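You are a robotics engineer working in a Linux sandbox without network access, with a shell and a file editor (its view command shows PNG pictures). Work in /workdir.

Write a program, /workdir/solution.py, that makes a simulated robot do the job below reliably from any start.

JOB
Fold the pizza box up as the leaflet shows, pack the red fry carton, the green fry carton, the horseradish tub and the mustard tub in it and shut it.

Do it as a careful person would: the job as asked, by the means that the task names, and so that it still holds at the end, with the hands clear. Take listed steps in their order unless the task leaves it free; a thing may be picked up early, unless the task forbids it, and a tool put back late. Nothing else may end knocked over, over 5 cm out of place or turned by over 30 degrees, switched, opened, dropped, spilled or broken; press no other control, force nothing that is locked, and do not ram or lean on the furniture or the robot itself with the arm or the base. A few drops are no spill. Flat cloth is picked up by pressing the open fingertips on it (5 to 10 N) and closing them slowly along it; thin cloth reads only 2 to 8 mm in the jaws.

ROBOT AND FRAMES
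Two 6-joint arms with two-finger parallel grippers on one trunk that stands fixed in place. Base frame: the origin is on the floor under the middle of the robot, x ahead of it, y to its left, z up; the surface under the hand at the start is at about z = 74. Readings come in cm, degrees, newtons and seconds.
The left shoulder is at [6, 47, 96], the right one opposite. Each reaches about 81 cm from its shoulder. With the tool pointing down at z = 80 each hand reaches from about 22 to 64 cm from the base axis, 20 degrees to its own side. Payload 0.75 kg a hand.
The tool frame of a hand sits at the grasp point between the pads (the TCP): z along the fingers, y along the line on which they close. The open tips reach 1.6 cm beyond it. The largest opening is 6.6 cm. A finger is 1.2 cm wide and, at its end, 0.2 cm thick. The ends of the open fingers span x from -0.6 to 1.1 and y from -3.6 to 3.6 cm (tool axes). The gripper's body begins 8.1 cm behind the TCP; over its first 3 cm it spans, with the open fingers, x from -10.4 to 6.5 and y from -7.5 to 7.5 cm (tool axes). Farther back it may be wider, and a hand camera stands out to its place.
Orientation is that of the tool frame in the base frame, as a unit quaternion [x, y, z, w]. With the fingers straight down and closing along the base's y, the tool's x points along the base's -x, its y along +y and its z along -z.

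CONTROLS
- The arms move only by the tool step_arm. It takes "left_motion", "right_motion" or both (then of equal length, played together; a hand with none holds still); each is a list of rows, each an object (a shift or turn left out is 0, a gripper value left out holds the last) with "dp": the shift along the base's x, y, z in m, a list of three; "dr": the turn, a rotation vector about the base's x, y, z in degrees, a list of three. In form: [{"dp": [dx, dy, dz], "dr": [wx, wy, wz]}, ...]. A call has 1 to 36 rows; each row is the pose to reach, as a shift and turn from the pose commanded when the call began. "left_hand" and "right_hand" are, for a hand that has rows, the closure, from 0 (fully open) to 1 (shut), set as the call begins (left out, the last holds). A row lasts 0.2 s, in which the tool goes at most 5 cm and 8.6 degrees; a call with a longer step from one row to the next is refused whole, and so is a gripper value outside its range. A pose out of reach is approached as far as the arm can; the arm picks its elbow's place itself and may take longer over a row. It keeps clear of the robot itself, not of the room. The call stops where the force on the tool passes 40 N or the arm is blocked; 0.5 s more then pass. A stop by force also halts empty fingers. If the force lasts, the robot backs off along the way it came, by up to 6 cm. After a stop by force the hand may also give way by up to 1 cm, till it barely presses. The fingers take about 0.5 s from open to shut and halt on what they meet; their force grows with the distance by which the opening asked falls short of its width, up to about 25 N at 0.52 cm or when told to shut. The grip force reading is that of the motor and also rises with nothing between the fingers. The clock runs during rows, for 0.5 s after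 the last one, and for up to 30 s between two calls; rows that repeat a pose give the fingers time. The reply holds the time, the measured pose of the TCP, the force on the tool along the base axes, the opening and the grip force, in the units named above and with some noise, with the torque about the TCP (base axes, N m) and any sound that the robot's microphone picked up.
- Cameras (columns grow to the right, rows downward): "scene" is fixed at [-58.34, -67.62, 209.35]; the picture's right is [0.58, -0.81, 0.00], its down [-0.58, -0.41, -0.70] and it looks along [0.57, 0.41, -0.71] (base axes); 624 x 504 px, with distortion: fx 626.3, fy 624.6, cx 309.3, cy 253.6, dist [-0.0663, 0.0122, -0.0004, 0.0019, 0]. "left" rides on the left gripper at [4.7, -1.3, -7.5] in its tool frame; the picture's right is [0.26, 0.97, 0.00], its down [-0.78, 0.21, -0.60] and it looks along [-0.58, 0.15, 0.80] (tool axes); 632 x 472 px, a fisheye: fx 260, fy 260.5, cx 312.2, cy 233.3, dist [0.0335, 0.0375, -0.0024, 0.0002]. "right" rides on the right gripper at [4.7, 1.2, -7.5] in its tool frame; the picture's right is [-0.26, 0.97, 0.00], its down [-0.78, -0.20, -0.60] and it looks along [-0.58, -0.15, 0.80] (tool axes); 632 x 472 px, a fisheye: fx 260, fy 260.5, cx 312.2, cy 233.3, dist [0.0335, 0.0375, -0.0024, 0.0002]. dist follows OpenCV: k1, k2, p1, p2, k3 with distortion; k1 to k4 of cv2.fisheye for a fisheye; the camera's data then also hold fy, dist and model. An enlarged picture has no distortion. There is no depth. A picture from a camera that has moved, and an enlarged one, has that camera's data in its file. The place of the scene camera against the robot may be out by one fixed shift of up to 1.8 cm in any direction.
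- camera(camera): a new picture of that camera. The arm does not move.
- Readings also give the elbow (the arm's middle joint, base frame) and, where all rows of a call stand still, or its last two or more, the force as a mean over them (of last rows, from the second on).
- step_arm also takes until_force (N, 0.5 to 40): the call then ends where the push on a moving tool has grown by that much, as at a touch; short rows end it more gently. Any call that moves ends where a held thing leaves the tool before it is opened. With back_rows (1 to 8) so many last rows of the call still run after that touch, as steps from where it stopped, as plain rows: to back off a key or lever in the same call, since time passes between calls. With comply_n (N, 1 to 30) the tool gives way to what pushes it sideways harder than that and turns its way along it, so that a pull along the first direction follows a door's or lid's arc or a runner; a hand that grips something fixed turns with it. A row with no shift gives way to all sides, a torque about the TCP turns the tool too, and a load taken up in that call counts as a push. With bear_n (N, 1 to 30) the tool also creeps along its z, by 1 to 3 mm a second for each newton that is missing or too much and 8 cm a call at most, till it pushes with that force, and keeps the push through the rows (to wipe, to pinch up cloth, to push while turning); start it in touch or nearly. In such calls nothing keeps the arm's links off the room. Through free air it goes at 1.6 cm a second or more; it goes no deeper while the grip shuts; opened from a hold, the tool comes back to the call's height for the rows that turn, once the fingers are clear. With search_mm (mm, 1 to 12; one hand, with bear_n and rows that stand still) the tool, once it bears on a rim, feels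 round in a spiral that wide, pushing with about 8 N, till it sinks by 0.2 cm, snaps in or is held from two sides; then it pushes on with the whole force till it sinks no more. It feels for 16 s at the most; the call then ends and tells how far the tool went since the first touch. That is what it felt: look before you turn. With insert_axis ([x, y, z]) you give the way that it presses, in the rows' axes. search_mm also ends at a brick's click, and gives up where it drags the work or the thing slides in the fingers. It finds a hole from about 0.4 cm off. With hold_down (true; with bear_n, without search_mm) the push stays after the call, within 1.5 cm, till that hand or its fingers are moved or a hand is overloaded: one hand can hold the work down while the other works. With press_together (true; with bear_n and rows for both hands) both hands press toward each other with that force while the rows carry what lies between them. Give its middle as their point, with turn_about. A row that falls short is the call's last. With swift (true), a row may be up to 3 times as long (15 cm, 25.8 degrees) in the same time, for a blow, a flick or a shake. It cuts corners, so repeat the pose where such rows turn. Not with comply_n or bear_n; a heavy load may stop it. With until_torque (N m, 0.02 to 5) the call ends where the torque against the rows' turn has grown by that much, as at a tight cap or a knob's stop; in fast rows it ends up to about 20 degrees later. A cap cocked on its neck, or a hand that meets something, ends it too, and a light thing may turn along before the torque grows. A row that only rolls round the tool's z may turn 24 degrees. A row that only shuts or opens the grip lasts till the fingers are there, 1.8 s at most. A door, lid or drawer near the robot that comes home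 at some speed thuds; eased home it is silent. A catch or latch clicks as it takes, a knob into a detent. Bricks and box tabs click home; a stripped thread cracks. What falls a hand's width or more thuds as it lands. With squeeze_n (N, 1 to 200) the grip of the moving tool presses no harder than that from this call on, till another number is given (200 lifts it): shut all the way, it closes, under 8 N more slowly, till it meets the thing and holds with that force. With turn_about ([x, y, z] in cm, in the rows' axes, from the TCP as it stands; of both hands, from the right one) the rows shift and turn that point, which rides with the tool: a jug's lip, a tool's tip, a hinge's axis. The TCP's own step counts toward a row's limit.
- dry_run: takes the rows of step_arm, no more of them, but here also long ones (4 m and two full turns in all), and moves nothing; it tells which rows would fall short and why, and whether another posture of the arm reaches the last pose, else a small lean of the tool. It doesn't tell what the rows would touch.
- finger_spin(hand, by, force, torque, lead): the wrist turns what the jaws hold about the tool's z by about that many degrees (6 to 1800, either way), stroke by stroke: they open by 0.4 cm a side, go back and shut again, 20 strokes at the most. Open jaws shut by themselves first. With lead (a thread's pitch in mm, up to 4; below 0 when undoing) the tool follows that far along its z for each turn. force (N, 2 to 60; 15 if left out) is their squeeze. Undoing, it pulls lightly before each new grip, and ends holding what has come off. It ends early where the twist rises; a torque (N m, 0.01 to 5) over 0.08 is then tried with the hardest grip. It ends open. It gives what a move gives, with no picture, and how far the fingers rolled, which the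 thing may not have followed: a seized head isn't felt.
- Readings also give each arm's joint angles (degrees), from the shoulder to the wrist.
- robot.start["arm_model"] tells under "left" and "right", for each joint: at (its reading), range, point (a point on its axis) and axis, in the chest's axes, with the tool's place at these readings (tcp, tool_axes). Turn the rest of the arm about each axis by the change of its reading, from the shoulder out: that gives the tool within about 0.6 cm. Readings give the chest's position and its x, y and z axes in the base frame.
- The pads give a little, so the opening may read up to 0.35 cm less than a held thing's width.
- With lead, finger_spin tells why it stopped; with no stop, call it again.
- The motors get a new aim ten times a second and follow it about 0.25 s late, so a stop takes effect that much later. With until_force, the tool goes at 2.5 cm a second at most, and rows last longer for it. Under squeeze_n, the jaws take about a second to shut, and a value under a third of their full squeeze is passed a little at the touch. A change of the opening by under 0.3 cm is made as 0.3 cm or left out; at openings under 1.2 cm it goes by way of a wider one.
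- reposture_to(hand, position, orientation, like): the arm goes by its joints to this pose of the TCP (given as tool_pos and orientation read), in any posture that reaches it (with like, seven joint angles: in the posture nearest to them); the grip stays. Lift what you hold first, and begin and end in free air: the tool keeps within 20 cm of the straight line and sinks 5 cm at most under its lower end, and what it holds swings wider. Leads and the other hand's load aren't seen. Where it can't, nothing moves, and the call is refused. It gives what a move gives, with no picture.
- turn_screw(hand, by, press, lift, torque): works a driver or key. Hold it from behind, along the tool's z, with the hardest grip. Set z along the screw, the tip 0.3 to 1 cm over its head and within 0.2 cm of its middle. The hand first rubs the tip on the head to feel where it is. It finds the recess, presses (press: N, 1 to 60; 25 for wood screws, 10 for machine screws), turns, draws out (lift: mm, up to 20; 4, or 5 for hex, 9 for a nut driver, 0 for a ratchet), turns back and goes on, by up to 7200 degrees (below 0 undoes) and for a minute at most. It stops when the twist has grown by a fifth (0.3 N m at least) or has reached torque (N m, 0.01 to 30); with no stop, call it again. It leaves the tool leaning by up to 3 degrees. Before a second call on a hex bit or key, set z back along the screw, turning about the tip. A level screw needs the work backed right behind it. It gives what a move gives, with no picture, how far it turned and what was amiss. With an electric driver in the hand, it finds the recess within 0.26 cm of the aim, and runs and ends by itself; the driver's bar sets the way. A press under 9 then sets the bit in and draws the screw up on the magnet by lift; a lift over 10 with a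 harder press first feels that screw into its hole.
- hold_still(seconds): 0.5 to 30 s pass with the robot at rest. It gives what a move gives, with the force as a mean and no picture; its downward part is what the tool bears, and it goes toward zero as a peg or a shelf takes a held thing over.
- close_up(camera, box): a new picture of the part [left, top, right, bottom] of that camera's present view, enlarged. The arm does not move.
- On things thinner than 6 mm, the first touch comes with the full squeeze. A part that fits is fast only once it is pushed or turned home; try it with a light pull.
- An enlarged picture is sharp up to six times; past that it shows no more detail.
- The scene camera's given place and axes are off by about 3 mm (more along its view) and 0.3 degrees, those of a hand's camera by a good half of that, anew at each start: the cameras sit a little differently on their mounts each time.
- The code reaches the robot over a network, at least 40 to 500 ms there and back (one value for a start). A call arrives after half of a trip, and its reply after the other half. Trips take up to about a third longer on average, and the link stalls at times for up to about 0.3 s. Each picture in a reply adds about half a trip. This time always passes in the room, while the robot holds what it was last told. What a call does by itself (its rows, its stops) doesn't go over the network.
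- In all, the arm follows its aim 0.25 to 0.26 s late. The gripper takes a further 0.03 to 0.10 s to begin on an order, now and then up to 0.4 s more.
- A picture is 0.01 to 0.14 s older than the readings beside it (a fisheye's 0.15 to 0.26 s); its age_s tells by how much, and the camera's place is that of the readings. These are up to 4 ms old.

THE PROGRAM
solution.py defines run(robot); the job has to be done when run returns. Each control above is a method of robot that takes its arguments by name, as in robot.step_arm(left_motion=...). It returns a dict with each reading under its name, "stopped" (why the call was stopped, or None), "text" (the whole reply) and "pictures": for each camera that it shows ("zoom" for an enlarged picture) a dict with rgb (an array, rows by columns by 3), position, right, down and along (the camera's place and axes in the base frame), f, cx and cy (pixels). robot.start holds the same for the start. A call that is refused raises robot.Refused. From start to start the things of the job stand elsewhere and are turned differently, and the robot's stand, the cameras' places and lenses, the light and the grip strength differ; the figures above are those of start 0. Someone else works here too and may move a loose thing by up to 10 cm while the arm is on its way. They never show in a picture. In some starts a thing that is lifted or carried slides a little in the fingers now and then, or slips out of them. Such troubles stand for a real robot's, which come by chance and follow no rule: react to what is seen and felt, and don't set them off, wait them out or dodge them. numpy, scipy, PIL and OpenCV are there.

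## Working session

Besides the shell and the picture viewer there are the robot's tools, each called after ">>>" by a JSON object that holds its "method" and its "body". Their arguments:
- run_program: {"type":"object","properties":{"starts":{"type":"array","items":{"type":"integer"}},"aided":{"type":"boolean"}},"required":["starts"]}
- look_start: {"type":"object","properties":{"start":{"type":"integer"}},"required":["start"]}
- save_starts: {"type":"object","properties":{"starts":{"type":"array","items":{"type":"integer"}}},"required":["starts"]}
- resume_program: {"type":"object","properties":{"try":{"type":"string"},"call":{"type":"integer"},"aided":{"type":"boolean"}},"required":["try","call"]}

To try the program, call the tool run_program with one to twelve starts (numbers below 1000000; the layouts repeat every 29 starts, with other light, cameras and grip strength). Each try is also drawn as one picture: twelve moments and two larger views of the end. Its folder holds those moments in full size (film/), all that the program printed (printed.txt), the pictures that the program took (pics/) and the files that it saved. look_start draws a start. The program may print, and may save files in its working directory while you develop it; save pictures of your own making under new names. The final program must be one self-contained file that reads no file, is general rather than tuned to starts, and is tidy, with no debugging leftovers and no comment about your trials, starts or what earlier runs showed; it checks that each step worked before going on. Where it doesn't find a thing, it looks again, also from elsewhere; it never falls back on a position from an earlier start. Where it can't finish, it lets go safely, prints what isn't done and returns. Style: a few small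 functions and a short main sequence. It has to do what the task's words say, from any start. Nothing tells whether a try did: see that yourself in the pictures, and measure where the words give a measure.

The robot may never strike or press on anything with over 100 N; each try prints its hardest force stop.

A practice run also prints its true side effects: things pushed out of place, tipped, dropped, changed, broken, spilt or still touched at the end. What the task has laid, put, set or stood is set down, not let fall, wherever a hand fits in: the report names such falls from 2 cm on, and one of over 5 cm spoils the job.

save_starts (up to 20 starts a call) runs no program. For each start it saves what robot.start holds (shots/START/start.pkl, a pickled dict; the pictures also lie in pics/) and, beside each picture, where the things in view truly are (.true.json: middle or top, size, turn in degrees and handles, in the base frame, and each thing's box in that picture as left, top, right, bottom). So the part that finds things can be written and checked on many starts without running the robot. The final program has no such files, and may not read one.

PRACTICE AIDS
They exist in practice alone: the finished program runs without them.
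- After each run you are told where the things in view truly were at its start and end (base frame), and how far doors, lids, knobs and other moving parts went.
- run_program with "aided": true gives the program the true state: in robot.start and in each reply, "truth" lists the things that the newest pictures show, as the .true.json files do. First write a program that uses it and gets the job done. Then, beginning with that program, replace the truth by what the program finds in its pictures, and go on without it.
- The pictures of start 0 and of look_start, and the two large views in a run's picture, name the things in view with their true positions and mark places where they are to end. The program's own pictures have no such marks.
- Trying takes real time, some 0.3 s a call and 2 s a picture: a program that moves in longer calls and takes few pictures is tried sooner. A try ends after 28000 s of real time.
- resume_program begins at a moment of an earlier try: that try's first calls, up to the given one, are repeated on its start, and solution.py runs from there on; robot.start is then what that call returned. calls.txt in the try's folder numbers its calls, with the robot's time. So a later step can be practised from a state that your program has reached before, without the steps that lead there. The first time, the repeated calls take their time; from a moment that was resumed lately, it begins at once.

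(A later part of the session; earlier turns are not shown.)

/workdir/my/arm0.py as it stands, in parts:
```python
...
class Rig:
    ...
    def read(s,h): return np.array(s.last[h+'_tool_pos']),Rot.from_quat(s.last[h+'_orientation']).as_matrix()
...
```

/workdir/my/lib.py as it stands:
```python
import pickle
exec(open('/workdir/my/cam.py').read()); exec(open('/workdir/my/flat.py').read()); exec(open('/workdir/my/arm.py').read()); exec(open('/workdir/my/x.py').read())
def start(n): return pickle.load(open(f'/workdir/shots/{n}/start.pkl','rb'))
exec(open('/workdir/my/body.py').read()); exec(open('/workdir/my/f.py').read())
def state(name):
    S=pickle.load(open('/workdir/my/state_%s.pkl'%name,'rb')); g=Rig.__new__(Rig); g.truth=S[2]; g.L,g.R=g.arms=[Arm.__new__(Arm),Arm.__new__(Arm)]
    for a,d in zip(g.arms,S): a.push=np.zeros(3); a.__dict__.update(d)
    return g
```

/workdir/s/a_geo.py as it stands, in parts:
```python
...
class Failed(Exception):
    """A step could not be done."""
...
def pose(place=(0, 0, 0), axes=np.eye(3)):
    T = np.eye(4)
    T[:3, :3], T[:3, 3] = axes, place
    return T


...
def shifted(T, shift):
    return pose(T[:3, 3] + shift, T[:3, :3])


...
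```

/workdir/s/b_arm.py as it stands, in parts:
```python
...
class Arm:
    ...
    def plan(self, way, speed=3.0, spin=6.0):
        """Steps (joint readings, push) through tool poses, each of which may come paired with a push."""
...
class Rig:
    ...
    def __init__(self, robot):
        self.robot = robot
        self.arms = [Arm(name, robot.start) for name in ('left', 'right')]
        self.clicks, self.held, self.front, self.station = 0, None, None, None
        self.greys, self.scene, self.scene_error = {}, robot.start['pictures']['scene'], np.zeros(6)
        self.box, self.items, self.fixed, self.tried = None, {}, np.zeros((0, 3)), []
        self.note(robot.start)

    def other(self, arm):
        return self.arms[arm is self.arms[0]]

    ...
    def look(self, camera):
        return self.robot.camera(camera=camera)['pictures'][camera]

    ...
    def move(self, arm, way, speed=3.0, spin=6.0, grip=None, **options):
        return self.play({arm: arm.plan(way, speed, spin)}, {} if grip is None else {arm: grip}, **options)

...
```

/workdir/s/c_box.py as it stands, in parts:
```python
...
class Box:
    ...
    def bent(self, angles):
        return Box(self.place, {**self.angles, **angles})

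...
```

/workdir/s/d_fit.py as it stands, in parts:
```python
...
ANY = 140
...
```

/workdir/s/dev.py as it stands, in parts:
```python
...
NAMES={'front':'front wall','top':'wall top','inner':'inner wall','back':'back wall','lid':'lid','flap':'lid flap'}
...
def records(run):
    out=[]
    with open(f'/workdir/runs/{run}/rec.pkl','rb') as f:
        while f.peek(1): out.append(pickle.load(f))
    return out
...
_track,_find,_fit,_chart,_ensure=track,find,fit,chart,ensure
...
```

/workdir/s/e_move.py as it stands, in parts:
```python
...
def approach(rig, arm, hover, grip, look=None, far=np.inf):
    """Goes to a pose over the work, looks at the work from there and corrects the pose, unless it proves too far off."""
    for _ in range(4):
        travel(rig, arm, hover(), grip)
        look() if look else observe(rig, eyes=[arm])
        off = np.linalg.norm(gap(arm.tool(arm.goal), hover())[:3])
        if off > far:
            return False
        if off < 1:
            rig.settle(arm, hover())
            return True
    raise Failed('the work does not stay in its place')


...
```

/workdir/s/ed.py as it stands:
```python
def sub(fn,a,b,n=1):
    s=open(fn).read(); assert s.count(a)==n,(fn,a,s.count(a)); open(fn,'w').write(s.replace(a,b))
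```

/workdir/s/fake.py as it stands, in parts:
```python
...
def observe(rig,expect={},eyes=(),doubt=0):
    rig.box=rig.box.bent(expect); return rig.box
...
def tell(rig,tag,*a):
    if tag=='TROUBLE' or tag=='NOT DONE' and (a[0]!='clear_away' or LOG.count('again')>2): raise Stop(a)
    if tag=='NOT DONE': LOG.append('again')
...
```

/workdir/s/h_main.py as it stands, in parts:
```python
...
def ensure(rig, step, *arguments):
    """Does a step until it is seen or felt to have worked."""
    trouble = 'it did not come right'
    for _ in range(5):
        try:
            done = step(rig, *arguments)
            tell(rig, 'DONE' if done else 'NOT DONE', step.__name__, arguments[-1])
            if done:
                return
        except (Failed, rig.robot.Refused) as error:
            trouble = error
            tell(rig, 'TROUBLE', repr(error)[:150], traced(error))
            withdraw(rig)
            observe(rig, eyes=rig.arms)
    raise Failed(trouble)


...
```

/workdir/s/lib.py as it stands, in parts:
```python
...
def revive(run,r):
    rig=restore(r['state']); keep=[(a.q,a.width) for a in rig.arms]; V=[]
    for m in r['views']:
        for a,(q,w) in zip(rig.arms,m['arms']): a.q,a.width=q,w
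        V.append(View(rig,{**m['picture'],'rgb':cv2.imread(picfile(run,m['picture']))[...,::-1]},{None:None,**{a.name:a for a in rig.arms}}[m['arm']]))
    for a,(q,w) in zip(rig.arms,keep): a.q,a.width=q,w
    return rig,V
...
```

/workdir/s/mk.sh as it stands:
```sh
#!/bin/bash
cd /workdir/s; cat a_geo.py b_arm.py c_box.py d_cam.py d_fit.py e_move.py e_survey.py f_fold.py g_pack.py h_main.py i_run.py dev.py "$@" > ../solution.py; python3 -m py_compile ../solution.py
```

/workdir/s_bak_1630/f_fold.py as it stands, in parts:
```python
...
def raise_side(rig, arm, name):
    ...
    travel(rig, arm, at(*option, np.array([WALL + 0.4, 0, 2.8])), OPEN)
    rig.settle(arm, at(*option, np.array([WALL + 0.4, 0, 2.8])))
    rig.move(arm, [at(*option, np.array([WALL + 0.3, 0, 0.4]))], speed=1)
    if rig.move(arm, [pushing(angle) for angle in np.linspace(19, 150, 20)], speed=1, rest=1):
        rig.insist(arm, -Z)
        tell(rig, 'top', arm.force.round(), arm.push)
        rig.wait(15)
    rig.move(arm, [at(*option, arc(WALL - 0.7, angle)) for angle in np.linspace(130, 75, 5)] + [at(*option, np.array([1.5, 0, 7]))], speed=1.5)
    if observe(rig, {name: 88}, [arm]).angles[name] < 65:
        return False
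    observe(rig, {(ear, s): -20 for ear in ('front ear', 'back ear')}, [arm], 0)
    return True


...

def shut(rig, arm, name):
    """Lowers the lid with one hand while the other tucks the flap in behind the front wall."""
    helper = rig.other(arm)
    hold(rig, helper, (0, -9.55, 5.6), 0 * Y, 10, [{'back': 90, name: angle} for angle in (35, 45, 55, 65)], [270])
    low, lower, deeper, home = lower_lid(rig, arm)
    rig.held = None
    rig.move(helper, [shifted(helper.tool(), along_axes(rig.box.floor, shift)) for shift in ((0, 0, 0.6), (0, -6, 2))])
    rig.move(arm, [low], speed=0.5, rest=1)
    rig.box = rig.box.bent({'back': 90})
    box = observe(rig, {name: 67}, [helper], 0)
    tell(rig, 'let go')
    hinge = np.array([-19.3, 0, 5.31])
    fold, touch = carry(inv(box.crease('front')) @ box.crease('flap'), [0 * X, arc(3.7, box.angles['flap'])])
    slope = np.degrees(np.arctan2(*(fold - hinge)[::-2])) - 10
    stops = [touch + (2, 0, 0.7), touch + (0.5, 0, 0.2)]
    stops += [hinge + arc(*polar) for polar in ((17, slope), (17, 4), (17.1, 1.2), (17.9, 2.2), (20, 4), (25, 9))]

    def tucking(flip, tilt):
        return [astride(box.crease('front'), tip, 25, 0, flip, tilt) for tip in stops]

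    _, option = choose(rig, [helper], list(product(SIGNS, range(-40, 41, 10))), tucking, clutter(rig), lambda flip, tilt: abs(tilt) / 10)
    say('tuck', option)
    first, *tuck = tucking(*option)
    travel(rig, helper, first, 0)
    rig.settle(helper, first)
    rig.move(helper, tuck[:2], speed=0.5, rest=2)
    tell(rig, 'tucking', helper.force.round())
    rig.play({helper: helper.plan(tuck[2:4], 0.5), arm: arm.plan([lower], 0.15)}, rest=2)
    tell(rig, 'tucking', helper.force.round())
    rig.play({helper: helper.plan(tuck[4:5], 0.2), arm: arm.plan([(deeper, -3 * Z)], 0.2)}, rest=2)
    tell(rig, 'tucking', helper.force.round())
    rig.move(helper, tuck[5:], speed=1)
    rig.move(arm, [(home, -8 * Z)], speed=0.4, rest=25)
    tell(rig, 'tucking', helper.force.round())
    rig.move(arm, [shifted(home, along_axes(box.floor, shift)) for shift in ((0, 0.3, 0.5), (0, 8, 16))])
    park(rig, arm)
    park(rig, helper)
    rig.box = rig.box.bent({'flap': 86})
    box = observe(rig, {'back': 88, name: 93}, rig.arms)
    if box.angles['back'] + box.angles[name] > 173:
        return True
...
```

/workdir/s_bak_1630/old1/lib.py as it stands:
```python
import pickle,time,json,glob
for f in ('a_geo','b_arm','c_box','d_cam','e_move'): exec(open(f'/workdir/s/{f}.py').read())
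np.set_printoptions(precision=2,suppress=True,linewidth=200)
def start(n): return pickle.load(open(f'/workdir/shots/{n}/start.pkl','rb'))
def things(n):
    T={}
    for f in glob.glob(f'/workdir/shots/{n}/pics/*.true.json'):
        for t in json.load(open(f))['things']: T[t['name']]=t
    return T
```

```bash
cd /workdir/s && cat lib.py tr.py ev.py; cat /tmp/sh.py; ls /workdir/runs | tail -40
```

```text
import pickle,time,json,glob,sys,re
for f in ('a_geo','b_arm','c_box','d_cam','d_fit','e_move','e_survey','f_fold','g_pack','h_main','i_run','dev'): exec(compile(open(f'/workdir/s/{f}.py').read(),f,'exec'))
say=lambda *a: None
def start(n): return pickle.load(open(f'/workdir/shots/{n}/start.pkl','rb'))
def things(n):
    T={}
    for f in glob.glob(f'/workdir/shots/{n}/pics/*.true.json'):
        for t in json.load(open(f))['things']: T[t['name']]=t
    return T
_files={}
def picfile(run,p):
    if run not in _files: _files[run]=[(f,json.load(open(f))) for f in sorted(glob.glob(f'/workdir/runs/{run}/pics/*.json'),key=lambda f:int(f.split('/')[-1].split('_')[0])) if 'true' not in f]
    n,cam=p['file'].split('_'); n=int(n)
    if n==0: return f'/workdir/runs/{run}/pics/000_{cam}.png'
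    return [f for f,j in _files[run] if not f.split('/')[-1].startswith('000')][p['k']][:-4]+'png'
def revive(run,r):
    rig=restore(r['state']); keep=[(a.q,a.width) for a in rig.arms]; V=[]
    for m in r['views']:
        for a,(q,w) in zip(rig.arms,m['arms']): a.q,a.width=q,w
        V.append(View(rig,{**m['picture'],'rgb':cv2.imread(picfile(run,m['picture']))[...,::-1]},{None:None,**{a.name:a for a in rig.arms}}[m['arm']]))
    for a,(q,w) in zip(rig.arms,keep): a.q,a.width=q,w
    return rig,V
def draw(rig,v,reach=.4,size=(400,300)):
    im=v.picture['rgb'][...,::-1].copy(); c=Contour(rig.box,v,reach); rim=rig.box.rim()
    for p,f in zip(v.pixels(rim[0][c.index]+c.face*rim[2][c.index]),c.found): cv2.circle(im,tuple(p.astype(int).tolist()),2,(0,255,0) if f else (0,0,255),-1)
    return cv2.resize(im,size,interpolation=cv2.INTER_AREA)
def show(ims,cols):
    ims=[im if im.ndim==3 else cv2.cvtColor(np.clip((im+1)*127,0,255).astype(np.uint8),cv2.COLOR_GRAY2BGR) for im in ims]
    ims=[cv2.resize(im,ims[0].shape[1::-1]) for im in ims]; ims+=[ims[0]*0]*(-len(ims)%cols)
    cv2.imwrite('/workdir/my/a.png',np.vstack([np.hstack(ims[k:k+cols]) for k in range(0,len(ims),cols)]))
exec(open('lib.py').read())
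def truth_of(r):
    t=r['truth']; b=t.get('pizza box')
    return b and Box((*b['centre'][:2],b['yaw']),{**r['state']['box'][1],**r['expect'],**{k:t[v]['now'] for k,v in NAMES.items() if v in t}})
def wire(box,v,size=(400,300)):
    im=v.picture['rgb'][...,::-1].copy(); P=box.rim()[0]; vis=box.depth(v.eye[:3,3],P)>1-0.6/np.linalg.norm(P-v.eye[:3,3],axis=1)
    for p in v.pixels(P[vis]): cv2.circle(im,tuple(p.astype(int).tolist()),1,(0,255,0),-1)
    im[v.seen<.5]=im[v.seen<.5]*.6+(60,0,0)
    return cv2.resize(im,size,interpolation=cv2.INTER_AREA)
if __name__=='__main__':
    run=sys.argv[1]; R=[r for r in records(run) if r['kind']=='track']; print(len(R))
    print([(k,r['state']['n'],{SHORT[a]:b for a,b in r['expect'].items()}) for k,r in enumerate(R) if r['expect']])
    ims=[]
    for k in map(int,sys.argv[2:]):
        rig,V=revive(run,R[k]); ims+=[wire(truth_of(R[k]),v) for v in V[:2]]
    if ims: show(ims,4)
__name__='m'; exec(open('/workdir/s/tr.py').read())
EXP={'top':{'top':3,'inner':14}}
def replay(run,verbose=True,stop=None):
    R=[r for r in records(run) if r['kind']=='track']; mine=None; prev=None; out=[]; worst=[]
    for k,r in enumerate(R):
        t=truth_of(r)
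        if not t or t.floor[2,3]<0 or r['truth']['pizza box']['centre'][2]<73: break
        rig,V=revive(run,r); e=dict(r['expect'])
        for a in rig.arms: a.learnt=getattr(a,'learnt',a.error)
        if mine is not None:
            place=mine.place if np.allclose(rig.box.place,prev.place,atol=1e-6) else rig.box.place
            rig.box=Box(place,{n:(v if abs(v-prev.angles[n])>1e-6 else mine.angles[n]) for n,v in rig.box.angles.items()})
        if set(e)=={'top'}: e={'inner':14*(e['top']>0)}
        if e.get('front')==50: e={'front':47,'top':39,'inner':16}
        for n in list(e):
            if n[0]=='side' and e[n]>50: e.update({('front ear',n[1]):-20,('back ear',n[1]):-20})
        t0=time.time(); share=_track(rig,V,e); mine=rig.box; prev=t
        d=mine.place-t.place; d[2]=(d[2]+180)%360-180
        bad=[f"{SHORT[n]} {v:.0f}/{t.angles[n]:.0f}" for n,v in mine.angles.items() if NAMES[n] in r['truth'] and abs(v-t.angles[n])>5]
        hand=[gap(a.tool(a.q,a.learnt),a.tool())[:3] for a in rig.arms if any(v.arm is a for v in V)]
        out.append((*d,share))
        if verbose and (bad or np.abs(d/(0.5,0.5,2)).max()>1 or share<.5 or verbose>1): print(k,{SHORT[a]:b for a,b in e.items()} or '',d,'%.2f'%share,*bad,*(hand if verbose>1 else []))
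        if k==stop: return rig,V,t
    out=np.array(out); print(run,len(out),'mean',out.mean(0),'sd',out.std(0),'minshare %.2f'%out[:,3].min())
if sys.argv[1:]:
    for run in sys.argv[1:]: replay(run)
import glob,re,sys
for d in sorted(glob.glob(sys.argv[1]+'_*')):
    L={int(l.split()[0]):l for l in open(d+'/log.txt')}; R=open(d+'/res.txt').read().split('\n'); st={}
    out=None
    for l in R:
        st.update(re.findall(r'(back|lid|flap)=(-?\d+)',l.split('|')[-1]) if '|' in l else [])
        m=re.match(r'\[(\d+) .*\] (let go|tucking|DONE shut|NOT DONE shut)',l)
        if m:
            n=int(m.group(1)); arm=1 if abs(float(l.split('|')[1].split()[3]))>90 else 0
            if m.group(2)=='let go':
                p=L[max(k for k in L if k<=n)].split('|'); e=re.search(r'e\[(.*?)\]',p[arm]).group(1).split()[:3]
                hold=[x for x in R if re.match(r'\[(\d+) .*\] lid \[',x) and int(x[1:].split()[0])<n][-1]
                out=[d[4:],'x',l.split('|')[1].split()[0],'e',*e,'hold',hold.split('] [')[-1].split(']')[0].split()[-1],'|',st['back'],st['lid']]
            elif m.group(2)=='tucking': out+=['>',st['lid']+'/'+st['flap']]
            else: print(*out,m.group(2)[:3])
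078_start28
079_start1
080_start32
080_start35
080_start38
080_start40
080_start42
080_start44
080_start47
080_start49
080_start52
080_start54
080_start55
080_start56
081_start47
082_start58
082_start59
082_start60
082_start62
082_start63
082_start65
082_start66
082_start68
082_start70
082_start75
082_start77
082_start82
083_start60
084_start100
084_start101
084_start106
084_start108
084_start109
084_start113
084_start87
084_start89
084_start90
084_start92
084_start95
084_start99
```

```bash
cd /workdir/runs && for r in 084_start100 084_start106 080_start54; do echo == $r; grep -A32 -m1 -e '^-- [0-9]* shut' $r/res.txt | cut -c1-200; done
```

```text
== 084_start100
-- 553 shut lid
hold (270, 35, -1)
  seen off 557 [ 0.49  0.32 -0.18] 0.96
shut (-1, 0)
  seen off 565 [ 0.49  0.35 -0.19] 0.95
[568 1112s] lid [ 9.  1. -5.] [-0. -0.  2.] | 40.8 2.3 74.1 -174.0 
[569 1114s] lid [ 7. -0. -5.] [0. 0. 2.] | 40.8 2.3 74.1 -174.0 
[570 1116s] lid [ 5. -1. -5.] [ 0. -0.  2.] | 40.8 2.3 74.1 -174.0 
[571 1117s] lid [-0. -0. -6.] [-0.  0.  2.] | 40.9 2.3 74.1 -174.0  lid=0
[572 1119s] lid [ 3. -0. -5.] [-0.  1.  2.] | 40.9 2.3 74.1 -174.0 
[573 1120s] lid [-2. -3. -3.] [-1.  1.  3.] | 40.9 2.3 74.1 -174.0  lid=2
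[574 1122s] lid [-6. -4.  4.] [-2.  1.  2.] | 40.9 2.3 74.1 -174.0  back=66
[575 1124s] lid [-3. -2.  2.] [-0.  1.  1.] | 40.8 2.3 74.1 -174.0  back=74
[576 1125s] lid [-7. -5.  4.] [-1.  1.  1.] | 40.8 2.3 74.1 -174.0 
[577 1127s] lid [-7. -4.  4.] [-0.  0.  2.] | 40.8 2.3 74.1 -174.0  back=87
[578 1128s] lid [-7. -6.  3.] [-1.  0.  2.] | 40.8 2.3 74.1 -174.0  back=91 lid=8
[579 1130s] lid [-4. -5.  5.] [0. 0. 1.] | 40.8 3.0 74.1 -174.0  lid=12
[580 1131s] lid [-0. -5. -4.] [-0.  1.  2.] | 40.8 3.0 74.1 -174.0  lid=20
[581 1132s] lid [ 0. -4. -4.] [-0.  2.  2.] | 40.8 3.0 74.1 -174.0  lid=32
[582 1134s] lid [ 0. -4. -2.] [-0.  0.  2.] | 40.8 3.0 74.1 -174.0  lid=46
  seen off 587 [ 0.44  0.34 -0.16] 0.89
[587 1139s] let go | 40.7 3.2 74.1 -174.0  lid=59
tuck (1, 0)
[591 1152s] tucking [-6.  7.  5.] | 40.7 3.2 74.1 -174.0  flap=112
[592 1155s] tucking [-5.  3.  4.] | 40.7 3.2 74.1 -174.0  back=88 lid=75 flap=104
[593 1158s] tucking [ 7. -3. -4.] | 40.7 3.3 74.1 -174.0  back=91 lid=74 flap=95
[595 1166s] tucking [ 4. -2. -5.] | 40.7 3.2 74.1 -174.0  lid=86 flap=39
  seen off 602 [ 0.41  0.27 -0.38] 0.89
[606 1191s] NOT DONE shut lid | 40.7 3.3 74.1 -174.0  back=53 lid=54 flap=52 BE+=90
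hold (270, 45, -1)
shut (-1, 0)
[620 1221s] lid [-6. -3.  4.] [ 0. -0.  2.] | 40.7 3.3 74.1 -174.0  BE-=90
[621 1223s] lid [-7. -4.  3.] [-1.  1.  2.] | 40.7 3.3 74.1 -174.0 
== 084_start106
-- 614 shut lid
hold (270, 35, -1)
shut (-1, 0)
[629 1372s] lid [ 8. -2. -6.] [-2.  3. 16.] | 40.0 2.8 74.1 -175.0 
[630 1374s] lid [ 7.  0. -5.] [-3.  3. 15.] | 40.0 2.8 74.1 -175.0 
[631 1375s] lid [ 7.  0. -4.] [-2.  3. 16.] | 40.0 2.8 74.1 -175.0 
[632 1377s] lid [ 0. -2. -5.] [-2.  3. 15.] | 40.0 2.8 74.1 -175.0  lid=0
[633 1379s] lid [-0. -1. -4.] [-2.  3. 15.] | 40.0 2.8 74.1 -175.0 
[634 1381s] lid [-1. -2. -4.] [-2.  3. 16.] | 40.0 2.8 74.1 -175.0  lid=2
[635 1383s] lid [-6. -3.  3.] [-2.  3. 16.] | 40.0 2.8 74.1 -175.0  back=67
[636 1384s] lid [-4. -2.  4.] [-2.  3. 15.] | 40.0 2.8 74.1 -175.0  back=75
[637 1386s] lid [-6. -4.  4.] [-2.  3. 14.] | 40.0 2.8 74.1 -175.0  lid=4
[638 1388s] lid [-7. -5.  4.] [-2.  3. 15.] | 40.0 2.8 74.1 -175.0  back=88
[639 1390s] lid [-7. -6.  3.] [-2.  2. 15.] | 40.0 2.8 74.1 -175.0  back=90 lid=8
[640 1391s] lid [-6. -7.  3.] [-2.  2. 16.] | 40.0 2.8 74.1 -175.0  lid=18
[641 1392s] lid [-1. -4. -3.] [-1.  3. 15.] | 40.0 2.8 74.1 -175.0  lid=26
[642 1394s] lid [-0. -3. -3.] [-2.  2. 16.] | 40.0 2.8 74.1 -175.0  lid=37
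[643 1396s] lid [ 1. -2. -3.] [-2.  3. 15.] | 40.0 2.8 74.1 -175.0  lid=50
[648 1402s] let go | 40.0 2.9 74.1 -175.0  lid=61
tuck (1, 0)
[652 1416s] tucking [-5.  7.  4.] | 40.0 3.0 74.1 -175.0  flap=117
[653 1419s] tucking [-5.  3.  4.] | 40.0 3.0 74.1 -175.0  lid=72 flap=104
[654 1422s] tucking [ 7. -4. -3.] | 40.0 3.1 74.1 -175.0  flap=94
[656 1431s] tucking [ 4. -2. -6.] | 40.0 3.1 74.1 -175.0  lid=86 flap=41
  seen off 663 [ 0.12  0.18 -0.17] 0.87 lid 83/53
[667 1458s] NOT DONE shut lid | 40.0 3.1 74.1 -175.0  lid=53 flap=54
hold (270, 45, -1)
shut (-1, 0)
[681 1493s] lid [-5. -3.  4.] [-3.  4. 18.] | 40.0 3.1 74.1 -175.0  back=52 BE-=90
[682 1495s] lid [-5. -4.  4.] [-5.  4. 18.] | 40.1 3.1 74.1 -175.0 
[683 1496s] lid [ 0. -0. -6.] [-4.  4. 18.] | 40.1 3.0 74.1 -175.0 
[684 1498s] lid [-1. -1. -5.] [-3.  5. 18.] | 40.1 3.0 74.1 -175.0 
[685 1500s] lid [ 3.  0. -6.] [-4.  3. 18.] | 40.1 3.0 74.1 -175.0  back=67 lid=51
== 080_start54
-- 571 shut lid
hold (270, 45, 1)
  seen off 575 [-0.65  0.41  3.49] 0.67
shut (-1, 0)
  seen off 584 [-0.77  0.61  3.52] 0.46 W- 95/70
[587 1033s] lid [  4. -12.   4.] [-2.  4. 17.] | 36.5 3.0 74.1 -171.0  front=90
[588 1034s] lid [  3. -12.   5.] [-2.  4. 17.] | 36.5 3.0 74.1 -171.0 
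[589 1035s] lid [ 0. -0.  2.] [-2.  4. 16.] | 36.6 3.1 74.1 -171.0  lid=1
[590 1037s] lid [ 1. -1. -5.] [-0.  4. 16.] | 36.6 3.1 74.1 -171.0 
[591 1038s] lid [ 0. -1. -5.] [ 0.  3. 15.] | 36.6 3.1 74.1 -171.0 
[592 1040s] lid [-2. -3. -1.] [-1.  4. 15.] | 36.6 3.1 74.1 -171.0 
[593 1041s] lid [-5. -5.  3.] [-2.  3. 16.] | 36.6 3.1 74.1 -171.0  back=67 lid=3
[594 1042s] lid [-5. -2.  3.] [-2.  3. 15.] | 36.6 3.1 74.1 -171.0  back=75
[595 1044s] lid [-5. -4.  4.] [-2.  3. 15.] | 36.6 3.1 74.1 -171.0 
[596 1045s] lid [-4. -4.  4.] [-2.  3. 16.] | 36.6 3.1 74.1 -171.0  back=88
[597 1047s] lid [-5. -4.  4.] [-2.  2. 15.] | 36.6 3.1 74.1 -171.0  back=90 lid=10
[598 1048s] lid [-6. -6.  5.] [-2.  3. 15.] | 36.6 3.1 74.1 -171.0  lid=21
[599 1049s] lid [ 1. -4. -3.] [-3.  4. 15.] | 36.6 3.1 74.1 -171.0  lid=30
[600 1050s] lid [ 0. -4. -3.] [-2.  4. 16.] | 36.6 3.1 74.1 -171.0  lid=40
[601 1051s] lid [ -6. -17.   8.] [-4.  5. 17.] | 37.0 3.4 74.1 -170.0  W-=69
  seen off 607 [-0.97  0.11  0.18] 0.57 lid 76/42 W- 95/60
[607 1056s] let go | 36.3 5.7 74.1 -170.0  lid=42 BE+=92 W-=60
tuck (-1, 0)
[612 1077s] tucking [-5.  4.  4.] | 36.3 5.7 74.1 -170.0  lid=48
[613 1079s] tucking [-4.  1.  5.] | 36.3 5.7 74.1 -170.0  lid=52
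[614 1081s] tucking [ 5. -2. -8.] | 36.2 5.6 74.1 -170.0  lid=69 flap=54
[616 1089s] tucking [ 3. -2. -7.] | 36.2 5.6 74.1 -170.0  lid=86 flap=46
  seen off 622 [-0.86  0.15  0.38] 0.53 flap 82/51
  seen off 626 [-0.78 -0.16  0.02] 0.48 flap 73/51
[626 1111s] NOT DONE shut lid | 36.2 5.6 74.1 -171.0  back=52 lid=52 flap=51 W-=11
hold (270, 45, 1)
  seen off 630 [-0.97  0.2   0.78] 0.75
shut (-1, 0)
```

```bash
cd /workdir/runs && python3 /tmp/sh.py '08[024]'; grep -A42 -m1 -e '^-- [0-9]* shut' 080_start54/res.txt | tail -10; sed -n '/^-- [0-9]* shut/,$p' 080_start54/res.txt | grep -E 'DONE|TROUBLE|let go'; grep -B3 -A25 'fold_wing' 080_start54/res.txt | cut -c1-160 | head -80
```

```text
start32 x 35.6 e 0.8 -0.3 -0.1 hold 9. | 90 69 > 71/115 > 83/110 > 92/88 > 92/88 NOT
start32 x 35.7 e -0.1 -0.4 -0. hold 19. | 87 92 > 89/92 > 89/92 > 89/92 > 92/88 DON
start35 x 35.9 e 0.4 -0.4 -0.1 hold 11. | 90 71 > 78/114 > 82/120 > 85/118 > 89/91 DON
start38 x 36.2 e 0.4 -0.2 0.2 hold 15. | 90 66 > 69/114 > 79/111 > 92/88 > 92/88 DON
start40 x 37.1 e 0.6 -0.4 0.3 hold 11. | 90 63 > 70/110 > 78/110 > 90/90 > 94/86 DON
start42 x 39.7 e 0.3 -0. 0.2 hold 14. | 90 67 > 68/111 > 81/109 > 92/88 > 92/88 DON
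start44 x 37.4 e 0.7 -0.3 0.2 hold 18. | 90 66 > 72/109 > 82/109 > 87/91 > 87/93 DON
start49 x 35.3 e 0.5 -0.2 0.1 hold 9. | 90 67 > 67/117 > 80/113 > 88/90 > 92/88 DON
start52 x 35.4 e 0.5 -0.2 0.2 hold 17. | 90 69 > 69/116 > 81/113 > 93/87 > 93/87 DON
start54 x 36.3 e 1.1 0.1 1.6 hold 17. | 90 42 > 48/64 > 52/64 > 69/54 > 86/46 NOT
start54 x 36.5 e 0.7 0. 0.7 hold 2. | 67 59 > 68/51 > 68/53 > 70/45 > 87/26 NOT
start54 x 37.5 e 0.8 -0.1 0.9 hold 15. | 65 59 > 64/30 > 74/30 > 76/16 > 87/25 NOT
start54 x 37.6 e -0.2 0.2 0.2 hold 2. | 86 70 > 70/30 > 90/25 > 90/25 > 90/22 NOT
start55 x 35.8 e 0.3 -0.3 0.2 hold 11. | 90 69 > 71/110 > 84/108 > 92/88 > 92/88 DON
start56 x 36.9 e 0.4 -0.3 0.4 hold 20. | 90 64 > 67/117 > 79/113 > 87/96 > 94/86 DON
start58 x 35.4 e 0.4 -0.2 0.2 hold 10. | 90 67 > 67/118 > 80/115 > 90/90 > 93/87 DON
start59 x 36.1 e 0.5 -0.2 0.1 hold 14. | 90 68 > 68/114 > 80/112 > 93/87 > 93/87 DON
start62 x 35.6 e 0.5 -0.1 0.2 hold 0. | 90 62 > 70/108 > 78/108 > 89/90 > 93/87 DON
start65 x 36.6 e 0.3 -0.2 0. hold 13. | 90 69 > 69/114 > 82/114 > 84/94 > 89/91 DON
start66 x 36.7 e 0.6 0.3 0.2 hold 19. | 90 64 > 69/115 > 79/112 > 87/100 > 91/89 DON
start68 x 36.0 e 0.6 -0.3 0.1 hold 13. | 90 65 > 73/106 > 80/108 > 92/87 > 92/87 DON
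start75 x 36.2 e 0.4 -0.2 0.3 hold 16. | 90 67 > 67/114 > 80/111 > 92/87 > 92/87 DON
start77 x 40.2 e 0.5 -0.3 -0. hold 0. | 90 65 > 75/100 > 85/98 > 92/87 > 92/87 DON
start82 x 35.6 e 0.4 -0.2 0.3 hold 1. | 90 65 > 72/102 > 81/105 > 90/89 > 94/86 DON
start100 x 40.7 e 0.5 -0.1 0.3 hold 2. | 91 59 > 59/112 > 75/104 > 74/95 > 86/39 NOT
start100 x 40.7 e -0.3 0.1 -0. hold 2. | 85 71 > 71/103 > 81/103 > 90/89 > 93/87 DON
start101 x 35.8 e 0.2 -0.3 0.1 hold 14. | 90 65 > 71/109 > 81/109 > 90/89 > 94/86 DON
start106 x 40.0 e 0.5 -0. 0.8 hold 15. | 90 61 > 61/117 > 72/104 > 72/94 > 86/41 NOT
start106 x 41.6 e -0.2 0.1 -0.2 hold 19. | 86 75 > 75/107 > 84/107 > 92/87 > 92/87 DON
start108 x 36.4 e 0.3 -0.2 0.3 hold 2. | 90 64 > 73/111 > 80/111 > 90/89 > 93/86 DON
start109 x 35.5 e 0.3 0.3 -0. hold 12. | 90 67 > 74/104 > 83/104 > 92/88 > 94/88 DON
start87 x 36.0 e 0.4 -0.1 0.3 hold 11. | 89 69 > 69/116 > 80/116 > 84/100 > 92/89 DON
start89 x 35.4 e 0.5 -0.4 0.1 hold 15. | 90 69 > 75/112 > 84/112 > 91/88 > 91/90 DON
start90 x 36.3 e 0.5 -0.3 0.3 hold 14. | 90 64 > 71/112 > 79/110 > 91/88 > 94/86 DON
start92 x 36.1 e 0.3 -0.4 -0. hold 14. | 90 70 > 74/110 > 84/110 > 91/88 > 91/90 DON
start95 x 35.8 e 0.4 0.3 0.1 hold 1. | 90 63 > 71/104 > 79/106 > 88/90 > 94/86 DON
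start99 x 36.6 e 0.3 -0.2 0. hold 15. | 90 60 > 60/113 > 77/108 > 88/90 > 93/87 DON
  seen off 637 [-0.78 -1.54 -0.07] 0.72 lid 9/52 flap 73/51
  seen off 641 [-0.71 -1.95 -0.21] 0.67 lid 11/52 flap 74/51
[644 1149s] lid [ 1. -1.  3.] [-0. -0.  1.] | 36.2 5.6 74.1 -171.0  BE+=89
[645 1150s] lid [-5. -6.  1.] [-1. -0.  2.] | 36.2 5.6 74.1 -171.0 
[646 1152s] lid [ 7.  5. -2.] [-1. -0.  3.] | 36.2 5.6 74.1 -171.0 
[647 1153s] lid [ 7.  5. -3.] [-1. -1.  2.] | 36.2 5.6 74.1 -171.0 
[648 1154s] lid [-2.  1.  2.] [-1. -0.  2.] | 36.2 5.6 74.1 -171.0 
[649 1155s] lid [1. 2. 3.] [-0. -0.  2.] | 36.2 5.6 74.1 -171.0 
[650 1157s] lid [ 2. -1.  3.] [-1. -0.  1.] | 36.2 5.6 74.1 -171.0 
[651 1158s] lid [-1. -0.  3.] [ 0. -0.  1.] | 36.2 5.6 74.1 -171.0 
[607 1056s] let go | 36.3 5.7 74.1 -170.0  lid=42 BE+=92 W-=60
[626 1111s] NOT DONE shut lid | 36.2 5.6 74.1 -171.0  back=52 lid=52 flap=51 W-=11
[664 1171s] let go | 36.5 9.0 74.1 -171.0  back=67 W+=105
[682 1216s] NOT DONE shut lid | 37.5 4.2 74.1 -172.0  back=52 lid=54 flap=30 BE+=91 W-=6
[719 1274s] let go | 37.5 7.3 74.1 -171.0  back=65 lid=59 W+=100 BE+=102
[738 1321s] NOT DONE shut lid | 37.6 1.5 74.1 -167.0  back=52 lid=54 flap=30
[770 1378s] let go | 37.6 2.0 74.1 -167.0  back=86 lid=70
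[787 1431s] NOT DONE shut lid | 37.6 2.0 74.1 -166.0  back=53 lid=56 flap=30
lid sweep (-1, -10)
  seen off 341 [-0.87  0.24  0.07] 0.82
[341 602s] DONE raise_lid back | 40.8 10.5 74.1 -178.0  back=91
-- 341 fold_wing ('wing', 1)
hold (240, 15, 1)
  seen off 346 [-0.86  0.23 -0.06] 0.85
bend ('wing', 1) (1, 10, 4.6)
  seen off 353 [-0.83  0.23  0.19] 0.85
[357 624s] pinched 0.18 | 40.8 10.5 74.1 -178.0  back=34
[358 632s] rolled 0.21 [-4. -1.  1.] | 40.9 10.5 74.1 -178.0  lid=-4 flap=-18 W+=125
  seen off 363 [-0.84  0.26 -0.4 ] 0.86
[363 639s] bent | 40.8 10.4 74.1 -177.0  back=36 lid=-6 flap=3 W+=70
crimp ('wing', 1) (-1, 15)
  seen off 367 [-0.82  0.26 -0.32] 0.80
[371 654s] biting | 40.8 10.4 74.1 -177.0  back=42 lid=-1 W+=87
[372 656s] biting | 40.9 10.4 74.1 -177.0  W+=118
[373 660s] shut 0.63 [-8. -4.  3.] | 41.0 10.6 74.1 -175.0  back=45 lid=-8 W+=172
  seen off 377 [-0.87  0.22 -0.36] 0.81
[377 663s] DONE fold_wing ('wing', 1) | 41.0 10.6 74.1 -175.0  back=37 W+=98
-- 377 fold_wing ('wing', -1)
bend ('wing', -1) (1, 10, -4.6)
  seen off 381 [-0.88  0.22 -0.56] 0.83
[385 677s] pinched 0.18 | 41.0 10.6 74.1 -175.0  back=35 lid=-2
[386 685s] rolled 0.18 [ 9.  5. -4.] | 41.0 10.5 74.1 -175.0  flap=-26 W-=126
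  seen off 391 [-0.89  0.29  0.36] 0.83
[391 692s] bent | 41.0 10.5 74.1 -176.0  back=38 lid=-4 flap=3 W-=70
crimp ('wing', -1) (-1, 25)
  seen off 395 [-0.89  0.29  0.47] 0.81
[398 705s] biting | 41.0 10.5 74.1 -176.0  back=48 lid=-0 W-=73
[399 707s] biting | 41.0 10.5 74.1 -176.0  W-=70
[400 711s] shut 0.0 [12.  3. -5.] | 41.0 10.5 74.1 -176.0  back=44
  seen off 404 [-0.9   0.29  0.34] 0.85
[404 714s] NOT DONE fold_wing ('wing', -1) | 41.0 10.5 74.1 -176.0  back=36
crimp ('wing', -1) (-1, 5)
  seen off 409 [-0.9   0.29  0.19] 0.85
[412 727s] biting | 41.0 10.5 74.1 -176.0  back=43 W-=87
[413 728s] biting | 41.0 10.5 74.1 -176.0  lid=1 W-=73
[414 732s] shut 0.48 [10.  1.  1.] | 40.9 10.5 74.1 -176.0  back=51 lid=-12 flap=-6 W-=70
  seen off 418 [-0.81  0.28 -0.46] 0.82 W- 95/70
[418 736s] DONE fold_wing ('wing', -1) | 40.9 10.5 74.1 -176.0  back=38 flap=-3
-- 418 fold_flap flap
hold (240, 15, 1)
  seen off 423 [-0.83  0.28 -0.42] 0.81
bend flap (1, 70, 0)
  seen off 430 [-0.93  0.29 -0.15] 0.76
[433 759s] pinched 0.18 | 41.0 10.5 74.1 -176.0  flap=3
[434 766s] rolled 0.18 [ -4. -11.   3.] | 41.0 10.5 74.1 -176.0  lid=1 flap=115
  seen off 439 [-0.9   0.29 -0.43] 0.81
[439 772s] DONE fold_flap flap | 41.0 10.5 74.1 -176.0  flap=64
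-- 439 pack red fry carton
slide left (array([0. , 0. , 0.4]), 30, 0, -1)
  seen off 445 [-0.86  0.28 -0.69] 0.81
  seen off 452 [-0.85  0.25 -0.04] 0.80
[452 794s] dragged | 37.3 4.3 74.1 -174.0  back=33
slide left (array([0. , 0. , 0.4]), 30, 0, -1)
  seen off 456 [-0.85  0.25  0.04] 0.82
  seen off 463 [-0.88  0.3   0.07] 0.81
[463 809s] dragged | 36.3 2.9 74.1 -173.0  inner=99
find red fry carton 0.9 [ 49.7 -34.7  -2. ]
   true [50.5, -34.9, 75.2]  in box [-9.49 39.25  0.  ] off [-0.8  0.2  1. ] 
transfer red fry carton (0, 180, 0, 1) [39.58 -8.86 96.55]
[470 826s] gripped 5.01 | 36.3 2.9 74.1 -173.0  lid=-2
[471 833s] over 5.01 | 36.3 2.9 74.1 -173.0 
  seen off 476 [-0.91  0.25  0.31] 0.86
slipped red fry carton 0.77 [-0.  0.  0.] -8.152275893525599e-14
```

```bash
cd /workdir/s && cat > /tmp/lg.py <<'E'
exec(open('/workdir/s/lib.py').read())
for d in sorted(glob.glob('/workdir/runs/08[24]_*')):
    run=d.split('/')[-1]; R=[r for r in records(run) if r['kind']=='track']
    for a,b in zip(R,R[1:]):
        if a['expect']=={'lid':67} and 'lid' in a['truth']:
            A=b['state']['box'][1]
            print(run,'seen %.0f+%.0f'%(A['back'],A['lid']),'true %.0f+%.0f'%(a['truth']['back wall']['now'],a['truth']['lid']['now']),'err %.1f'%(A['back']+A['lid']-a['truth']['back wall']['now']-a['truth']['lid']['now']), 'moved',(np.array(b['state']['box'][0])-a['state']['box'][0]).round(1))
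E
python3 /tmp/lg.py
```

```text
082_start58 seen 89+68 true 90+67 err -0.2 moved [ 0.  -0.   0.3]
082_start59 seen 89+70 true 90+68 err 0.4 moved [ 0.6  0.2 -0. ]
082_start62 seen 90+62 true 90+62 err -0.6 moved [-0.1  0.5 -0.1]
082_start65 seen 89+71 true 90+69 err 0.1 moved [0.1 0.  0.4]
082_start66 seen 90+65 true 90+64 err -0.1 moved [ 0.  -0.2  0. ]
082_start68 seen 92+64 true 90+65 err 0.0 moved [-0.   0.5  0.7]
082_start75 seen 89+68 true 90+67 err 0.1 moved [0.1 0.  0.2]
082_start77 seen 90+65 true 90+65 err -1.4 moved [-0.2  0.8 -0.3]
082_start82 seen 89+66 true 90+65 err 0.2 moved [-0.1  0.4 -0.2]
084_start100 seen 90+59 true 91+59 err -0.1 moved [-0.2  0.9  0. ]
084_start100 seen 87+70 true 85+71 err 0.3 moved [ 0.1  1.  -0.2]
084_start101 seen 89+67 true 90+65 err 0.3 moved [-0.   0.1  0.4]
084_start106 seen 89+63 true 90+61 err 0.3 moved [0.1 0.1 0.3]
084_start106 seen 88+73 true 86+75 err 0.3 moved [1.6 0.9 1.9]
084_start108 seen 91+63 true 90+64 err -0.3 moved [-0.1  0.4  0.3]
084_start109 seen 91+67 true 90+67 err 0.3 moved [-0.  -0.6  0.1]
084_start87 seen 90+70 true 91+69 err -0.1 moved [-0.   0.1  0.2]
084_start89 seen 90+69 true 90+69 err 0.0 moved [-0.  -0.1  0.3]
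084_start90 seen 91+64 true 90+64 err 0.2 moved [0.1 0.3 0.4]
084_start92 seen 90+70 true 90+70 err -0.1 moved [-0.   0.1 -0.1]
084_start95 seen 90+64 true 90+63 err 0.2 moved [-0.1 -0.4  0.4]
084_start99 seen 98+53 true 90+60 err 0.7 moved [0.5 1.3 0.2]
```

```bash
cd /workdir/s && cp -r /workdir/s /workdir/s_bak_1740 && cat > /tmp/e1.py <<'E'
import sys; sys.path.insert(0,'/workdir/s')
from ed import sub
sub('f_fold.py', """    if observe(rig, {name: 88}, [arm]).angles[name] < 65:
        return False
    observe(rig, {(ear, s): -20 for ear in ('front ear', 'back ear')}, [arm], 0)
    return True
""", """    ears = [(ear, s) for ear in ('front ear', 'back ear')]
    rig.box = rig.box.bent(dict.fromkeys(ears, -25))
    if observe(rig, {name: 88}, [arm]).angles[name] < 65:
        rig.box = rig.box.bent(dict.fromkeys(ears, 0))
        return False
    observe(rig, {name: 90, **dict.fromkeys(ears, -25)}, [arm], 0)
    return True
""")
sub('f_fold.py', """def shut(rig, arm, name):
""", """def ease_lid(rig, arm, low):
    \"\"\"Lowers the lid till its flap is seen to hang just over the front wall; gives how far the hand had to go beyond its pose.\"\"\"
    rig.box, beyond = rig.box.bent({'back': 90}), 0 * Z
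    for _ in range(3):
        rig.move(arm, [shifted(low, beyond)], speed=0.5, rest=1)
        angles = observe(rig, {'lid': 67}, [rig.other(arm)], 0).angles
        short = 158 - angles['back'] - angles['lid']
        tell(rig, 'let go', round(short, 1))
        if short < 3:
            break
        beyond = beyond - min(short, 9) / 10 * Z
    if short > 9:
        raise Failed('the lid does not come down')
    return beyond


def shut(rig, arm, name):
""")
sub('f_fold.py', """    rig.move(arm, [low], speed=0.5, rest=1)
    rig.box = rig.box.bent({'back': 90})
    box = observe(rig, {name: 67}, [helper], 0)
    tell(rig, 'let go')
    hinge = np.array([-19.3, 0, 5.31])
""", """    beyond = ease_lid(rig, arm, low)
    box, hinge = rig.box, np.array([-19.3, 0, 5.31])
""")
sub('f_fold.py', "arm: arm.plan([lower], 0.15)}", "arm: arm.plan([shifted(lower, beyond)], 0.15)}")
sub('f_fold.py', "arm: arm.plan([(deeper, -3 * Z)], 0.2)}", "arm: arm.plan([(shifted(deeper, beyond), -3 * Z)], 0.2)}")
sub('f_fold.py', "rig.move(arm, [(home, -8 * Z)], speed=0.4, rest=25)", "rig.move(arm, [(shifted(home, beyond / 2), -8 * Z)], speed=0.4, rest=25)")
sub('h_main.py', "            observe(rig, eyes=rig.arms)\n", "            observe(rig, {name: angle for name, angle in rig.box.angles.items() if abs(angle) > 10}, rig.arms, 0)\n")
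sub('b_arm.py', """        self.box, self.items, self.fixed, self.tried = None, {}, np.zeros((0, 3)), []
""", """        self.box, self.items, self.tried = None, {}, []
        self.edge, self.fixed, self.barred = None, np.zeros((0, 3)), np.zeros((0, 2))
""")
sub('e_move.py', "        look() if look else observe(rig, eyes=[arm])\n", "        if look:\n            look()\n        else:\n            observe(rig, eyes=[arm])\n")
E
python3 /tmp/e1.py; ./mk.sh; cat all.sh fake.py
cat > /tmp/rs.py <<'E'
exec(open('/workdir/s/lib.py').read())
for d in sys.argv[1:]:
    run=d.split('/')[-1]; R=[r for r in records(run) if r['kind']=='track']
    for a,b in zip(R,R[1:]):
        e=a['expect']
        if len(e)==1 and list(e)[0][0]=='side' and list(e.values())[0]==88:
            name=list(e)[0]; s=name[1]; ears=[(x,s) for x in ('front ear','back ear')]
            out=[]
            for pre in (0,-25):
                rig,V=revive(run,a); rig.box=rig.box.bent(dict.fromkeys(ears,pre)); _track(rig,V,e,ANY); first=rig.box.angles[name]
                rig2,V2=revive(run,b); rig2.box=rig.box
                _track(rig2,V2,{name:90,**dict.fromkeys(ears,-25)} if pre else dict.fromkeys(ears,-20),0)
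                out.append('%.0f > %.0f %.0f %.0f'%(first,rig2.box.angles[name],*[rig2.box.angles[x] for x in ears]))
            t=b['truth']; print(run,s,*out,'true',*[round(t[NAMES[x]]['now']) if NAMES[x] in t else '?' for x in (name,*ears)],sep=' | ',flush=True)
E
python3 /tmp/rs.py /workdir/runs/084_*
```

```text
#!/bin/bash
cd /workdir/s; export OMP_NUM_THREADS=1 OPENBLAS_NUM_THREADS=1
L=${@:-$(seq 0 28)}; echo $L | tr ' ' '\n' | xargs -P${P:-2} -n4 python3 fake.py | sort -n | cut -c1-230
"""Offline stand-in: perfect arm, box that does what is expected."""
exec(open('/workdir/s/lib.py').read())
import traceback
class Fake:
    class Refused(Exception): pass
    def __init__(s,n): s.start=start(n); s.clock=0; s.rig=None; s.n=0; s.truth={}
    def reply(s):
        r={'stopped':None,'text':'click','clock':s.clock}; s.n+=1
        for a in s.rig.arms:
            q=np.zeros(7); q[JOINTS]=a.goal; r[a.name+'_joint angles']=q; r[a.name+'_wrist_force']=[0,0,0]; r[a.name+'_finger_gap']=a.width
        return r
    def step_arm(s,**k):
        for a in s.rig.arms:
            if a.name+'_hand' in k: a.width={11:5.9,10:5.05}.get(k.get('squeeze_n'),OPEN*(1-k[a.name+'_hand']))
            if k.get(a.name+'_hand')==1: a.width=max(a.width,0.8 if sys._getframe(3).f_code.co_name in ('crimp','roll_front') else 0.2)
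            if sys._getframe(3).f_code.co_name=='fold_ear' and a.width>5: a.width=0.2
            rows=k.get(a.name+'_motion')
            if rows: n=len(rows)
        s.clock+=0.2*n+0.8; return s.reply()
    def hold_still(s,seconds): s.clock+=seconds; return s.reply()
    def reposture_to(s,**k): return s.reply()
def slipped(*a): return np.zeros(3)
def observe(rig,expect={},eyes=(),doubt=0):
    rig.box=rig.box.bent(expect); return rig.box
def locate(*a): pass
def tell(rig,tag,*a):
    if tag=='TROUBLE' or tag=='NOT DONE' and (a[0]!='clear_away' or LOG.count('again')>2): raise Stop(a)
    if tag=='NOT DONE': LOG.append('again')
class Stop(Exception): pass
def save(*a): pass
LOG=[]
def say(*a):
    LOG.append(' '.join(map(str,a)))
Rig.note=_note
_choose=choose
def choose(rig,arms,options,poses,things,cost=lambda *o:0,alone=False):
    try: return _choose(rig,arms,options,poses,things,cost,alone)
    except Failed:
        R=[(a,trial(a,poses(*o))) for a,o in product(arms,options)]; R=[(a,r) for a,r in R if r is not None]
        if not R:
            k=max(next((k for k in range(1,len(P)+1) if trial(a,P[:k]) is None)) for a,P in ((a,poses(*o)) for a,o in product(arms,options)))
            raise Failed(f'no reach (pose {k-1})')
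        raise Failed('no room: %d reach, things %.1f, with other arm %.1f'%(len(R),*[max(min(room(rig,a,q,things,OPEN,FINGERS,al) for q in r) for a,r in R) for al in (True,False)]))
def prepared(n):
    f=Fake(n); rig=Rig(f); f.rig=rig; T=things(n); b=T['pizza box']; f.truth=T
    rig.box=Box((*b['centre'][:2],b['yaw']))
    for name in KINDS: rig.items[name]=trueitem(rig,name)
    fn=f'/tmp/chart{n}.pkl'
    if not os.path.exists(fn):
        rig.arms[0].error,rig.arms[1].error,rig.scene_error=pickle.load(open('/tmp/cal.pkl','rb'))[n]
        V=[View(rig,rig.scene)]+[View(rig,f.start['pictures'][a.name],a) for a in rig.arms]; _chart(rig,V)
        pickle.dump((rig.edge,rig.fixed,rig.barred),open(fn,'wb'))
    rig.edge,rig.fixed,rig.barred=pickle.load(open(fn,'rb'))
    for a in rig.arms: a.error=np.zeros(15)
    global hand_view,overview,close_view,fit
    hand_view=close_view=fit=lambda *a,**k:None; overview=lambda rig:[]
    calibrate(rig,[])
    for a in rig.arms: park(rig,a)
    return rig
def where(e): return [(x.name,x.lineno) for x in traceback.extract_tb(e.__traceback__) if x.name not in ('<module>','ensure','job','work')]
def survey(rig): pass
def peek(*a): pass
def work(rig):
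    global Rig
    keep=Rig; Rig=lambda robot: rig
    try: job(rig.robot)
    finally: Rig=keep
if __name__=='__main__':
  for n in map(int,[a for a in sys.argv[1:] if a!='-v']):
    t=time.time(); LOG.clear(); rig=prepared(n)
    try: work(rig); out=f'ok {rig.robot.clock:.0f}s {rig.robot.n} calls'
    except Stop as e: out=f'FAILED {e} {[l for l in LOG if l[:2]=="--"][-1:]}'
    if '-v' in sys.argv: print('\n'.join(LOG))
    print(n,'edge',rig.edge,out,[l[5:8]+('!' if l.endswith('False') else '%.0f'%np.linalg.norm(np.diff(np.array(re.findall(r'-?[\d.]+',l),float).reshape(2,2),axis=0))) for l in LOG if l[:4]=='room'],'cpu',round(time.time()-t),flush=True)
084_start100 | 1 | 87 > 87 -25 -23 | 88 > 92 -25 -24 | true | 90 | -25 | -25
084_start100 | -1 | 87 > 87 -11 -14 | 87 > 87 -11 -18 | true | 86 | -11 | -11
084_start101 | 1 | 86 > 86 -23 -20 | 91 > 91 -25 -25 | true | 91 | -25 | -25
084_start101 | -1 | 96 > 96 -39 -23 | 92 > 96 -40 -40 | true | 95 | -41 | -41
084_start106 | 1 | 89 > 89 -33 -20 | 88 > 94 -35 -25 | true | 94 | -37 | -37Traceback (most recent call last):
  File "/tmp/rs.py", line 10, in <module>
    rig,V=revive(run,a); rig.box=rig.box.bent(dict.fromkeys(ears,pre)); _track(rig,V,e,ANY); first=rig.box.angles[name]
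                                                                        ~~~~~~^^^^^^^^^^^^^
  File "d_fit", line 145, in track
  File "d_fit", line 129, in seek
  File "d_fit", line 75, in close_view
AttributeError: 'NoneType' object has no attribute 'close_up'
```

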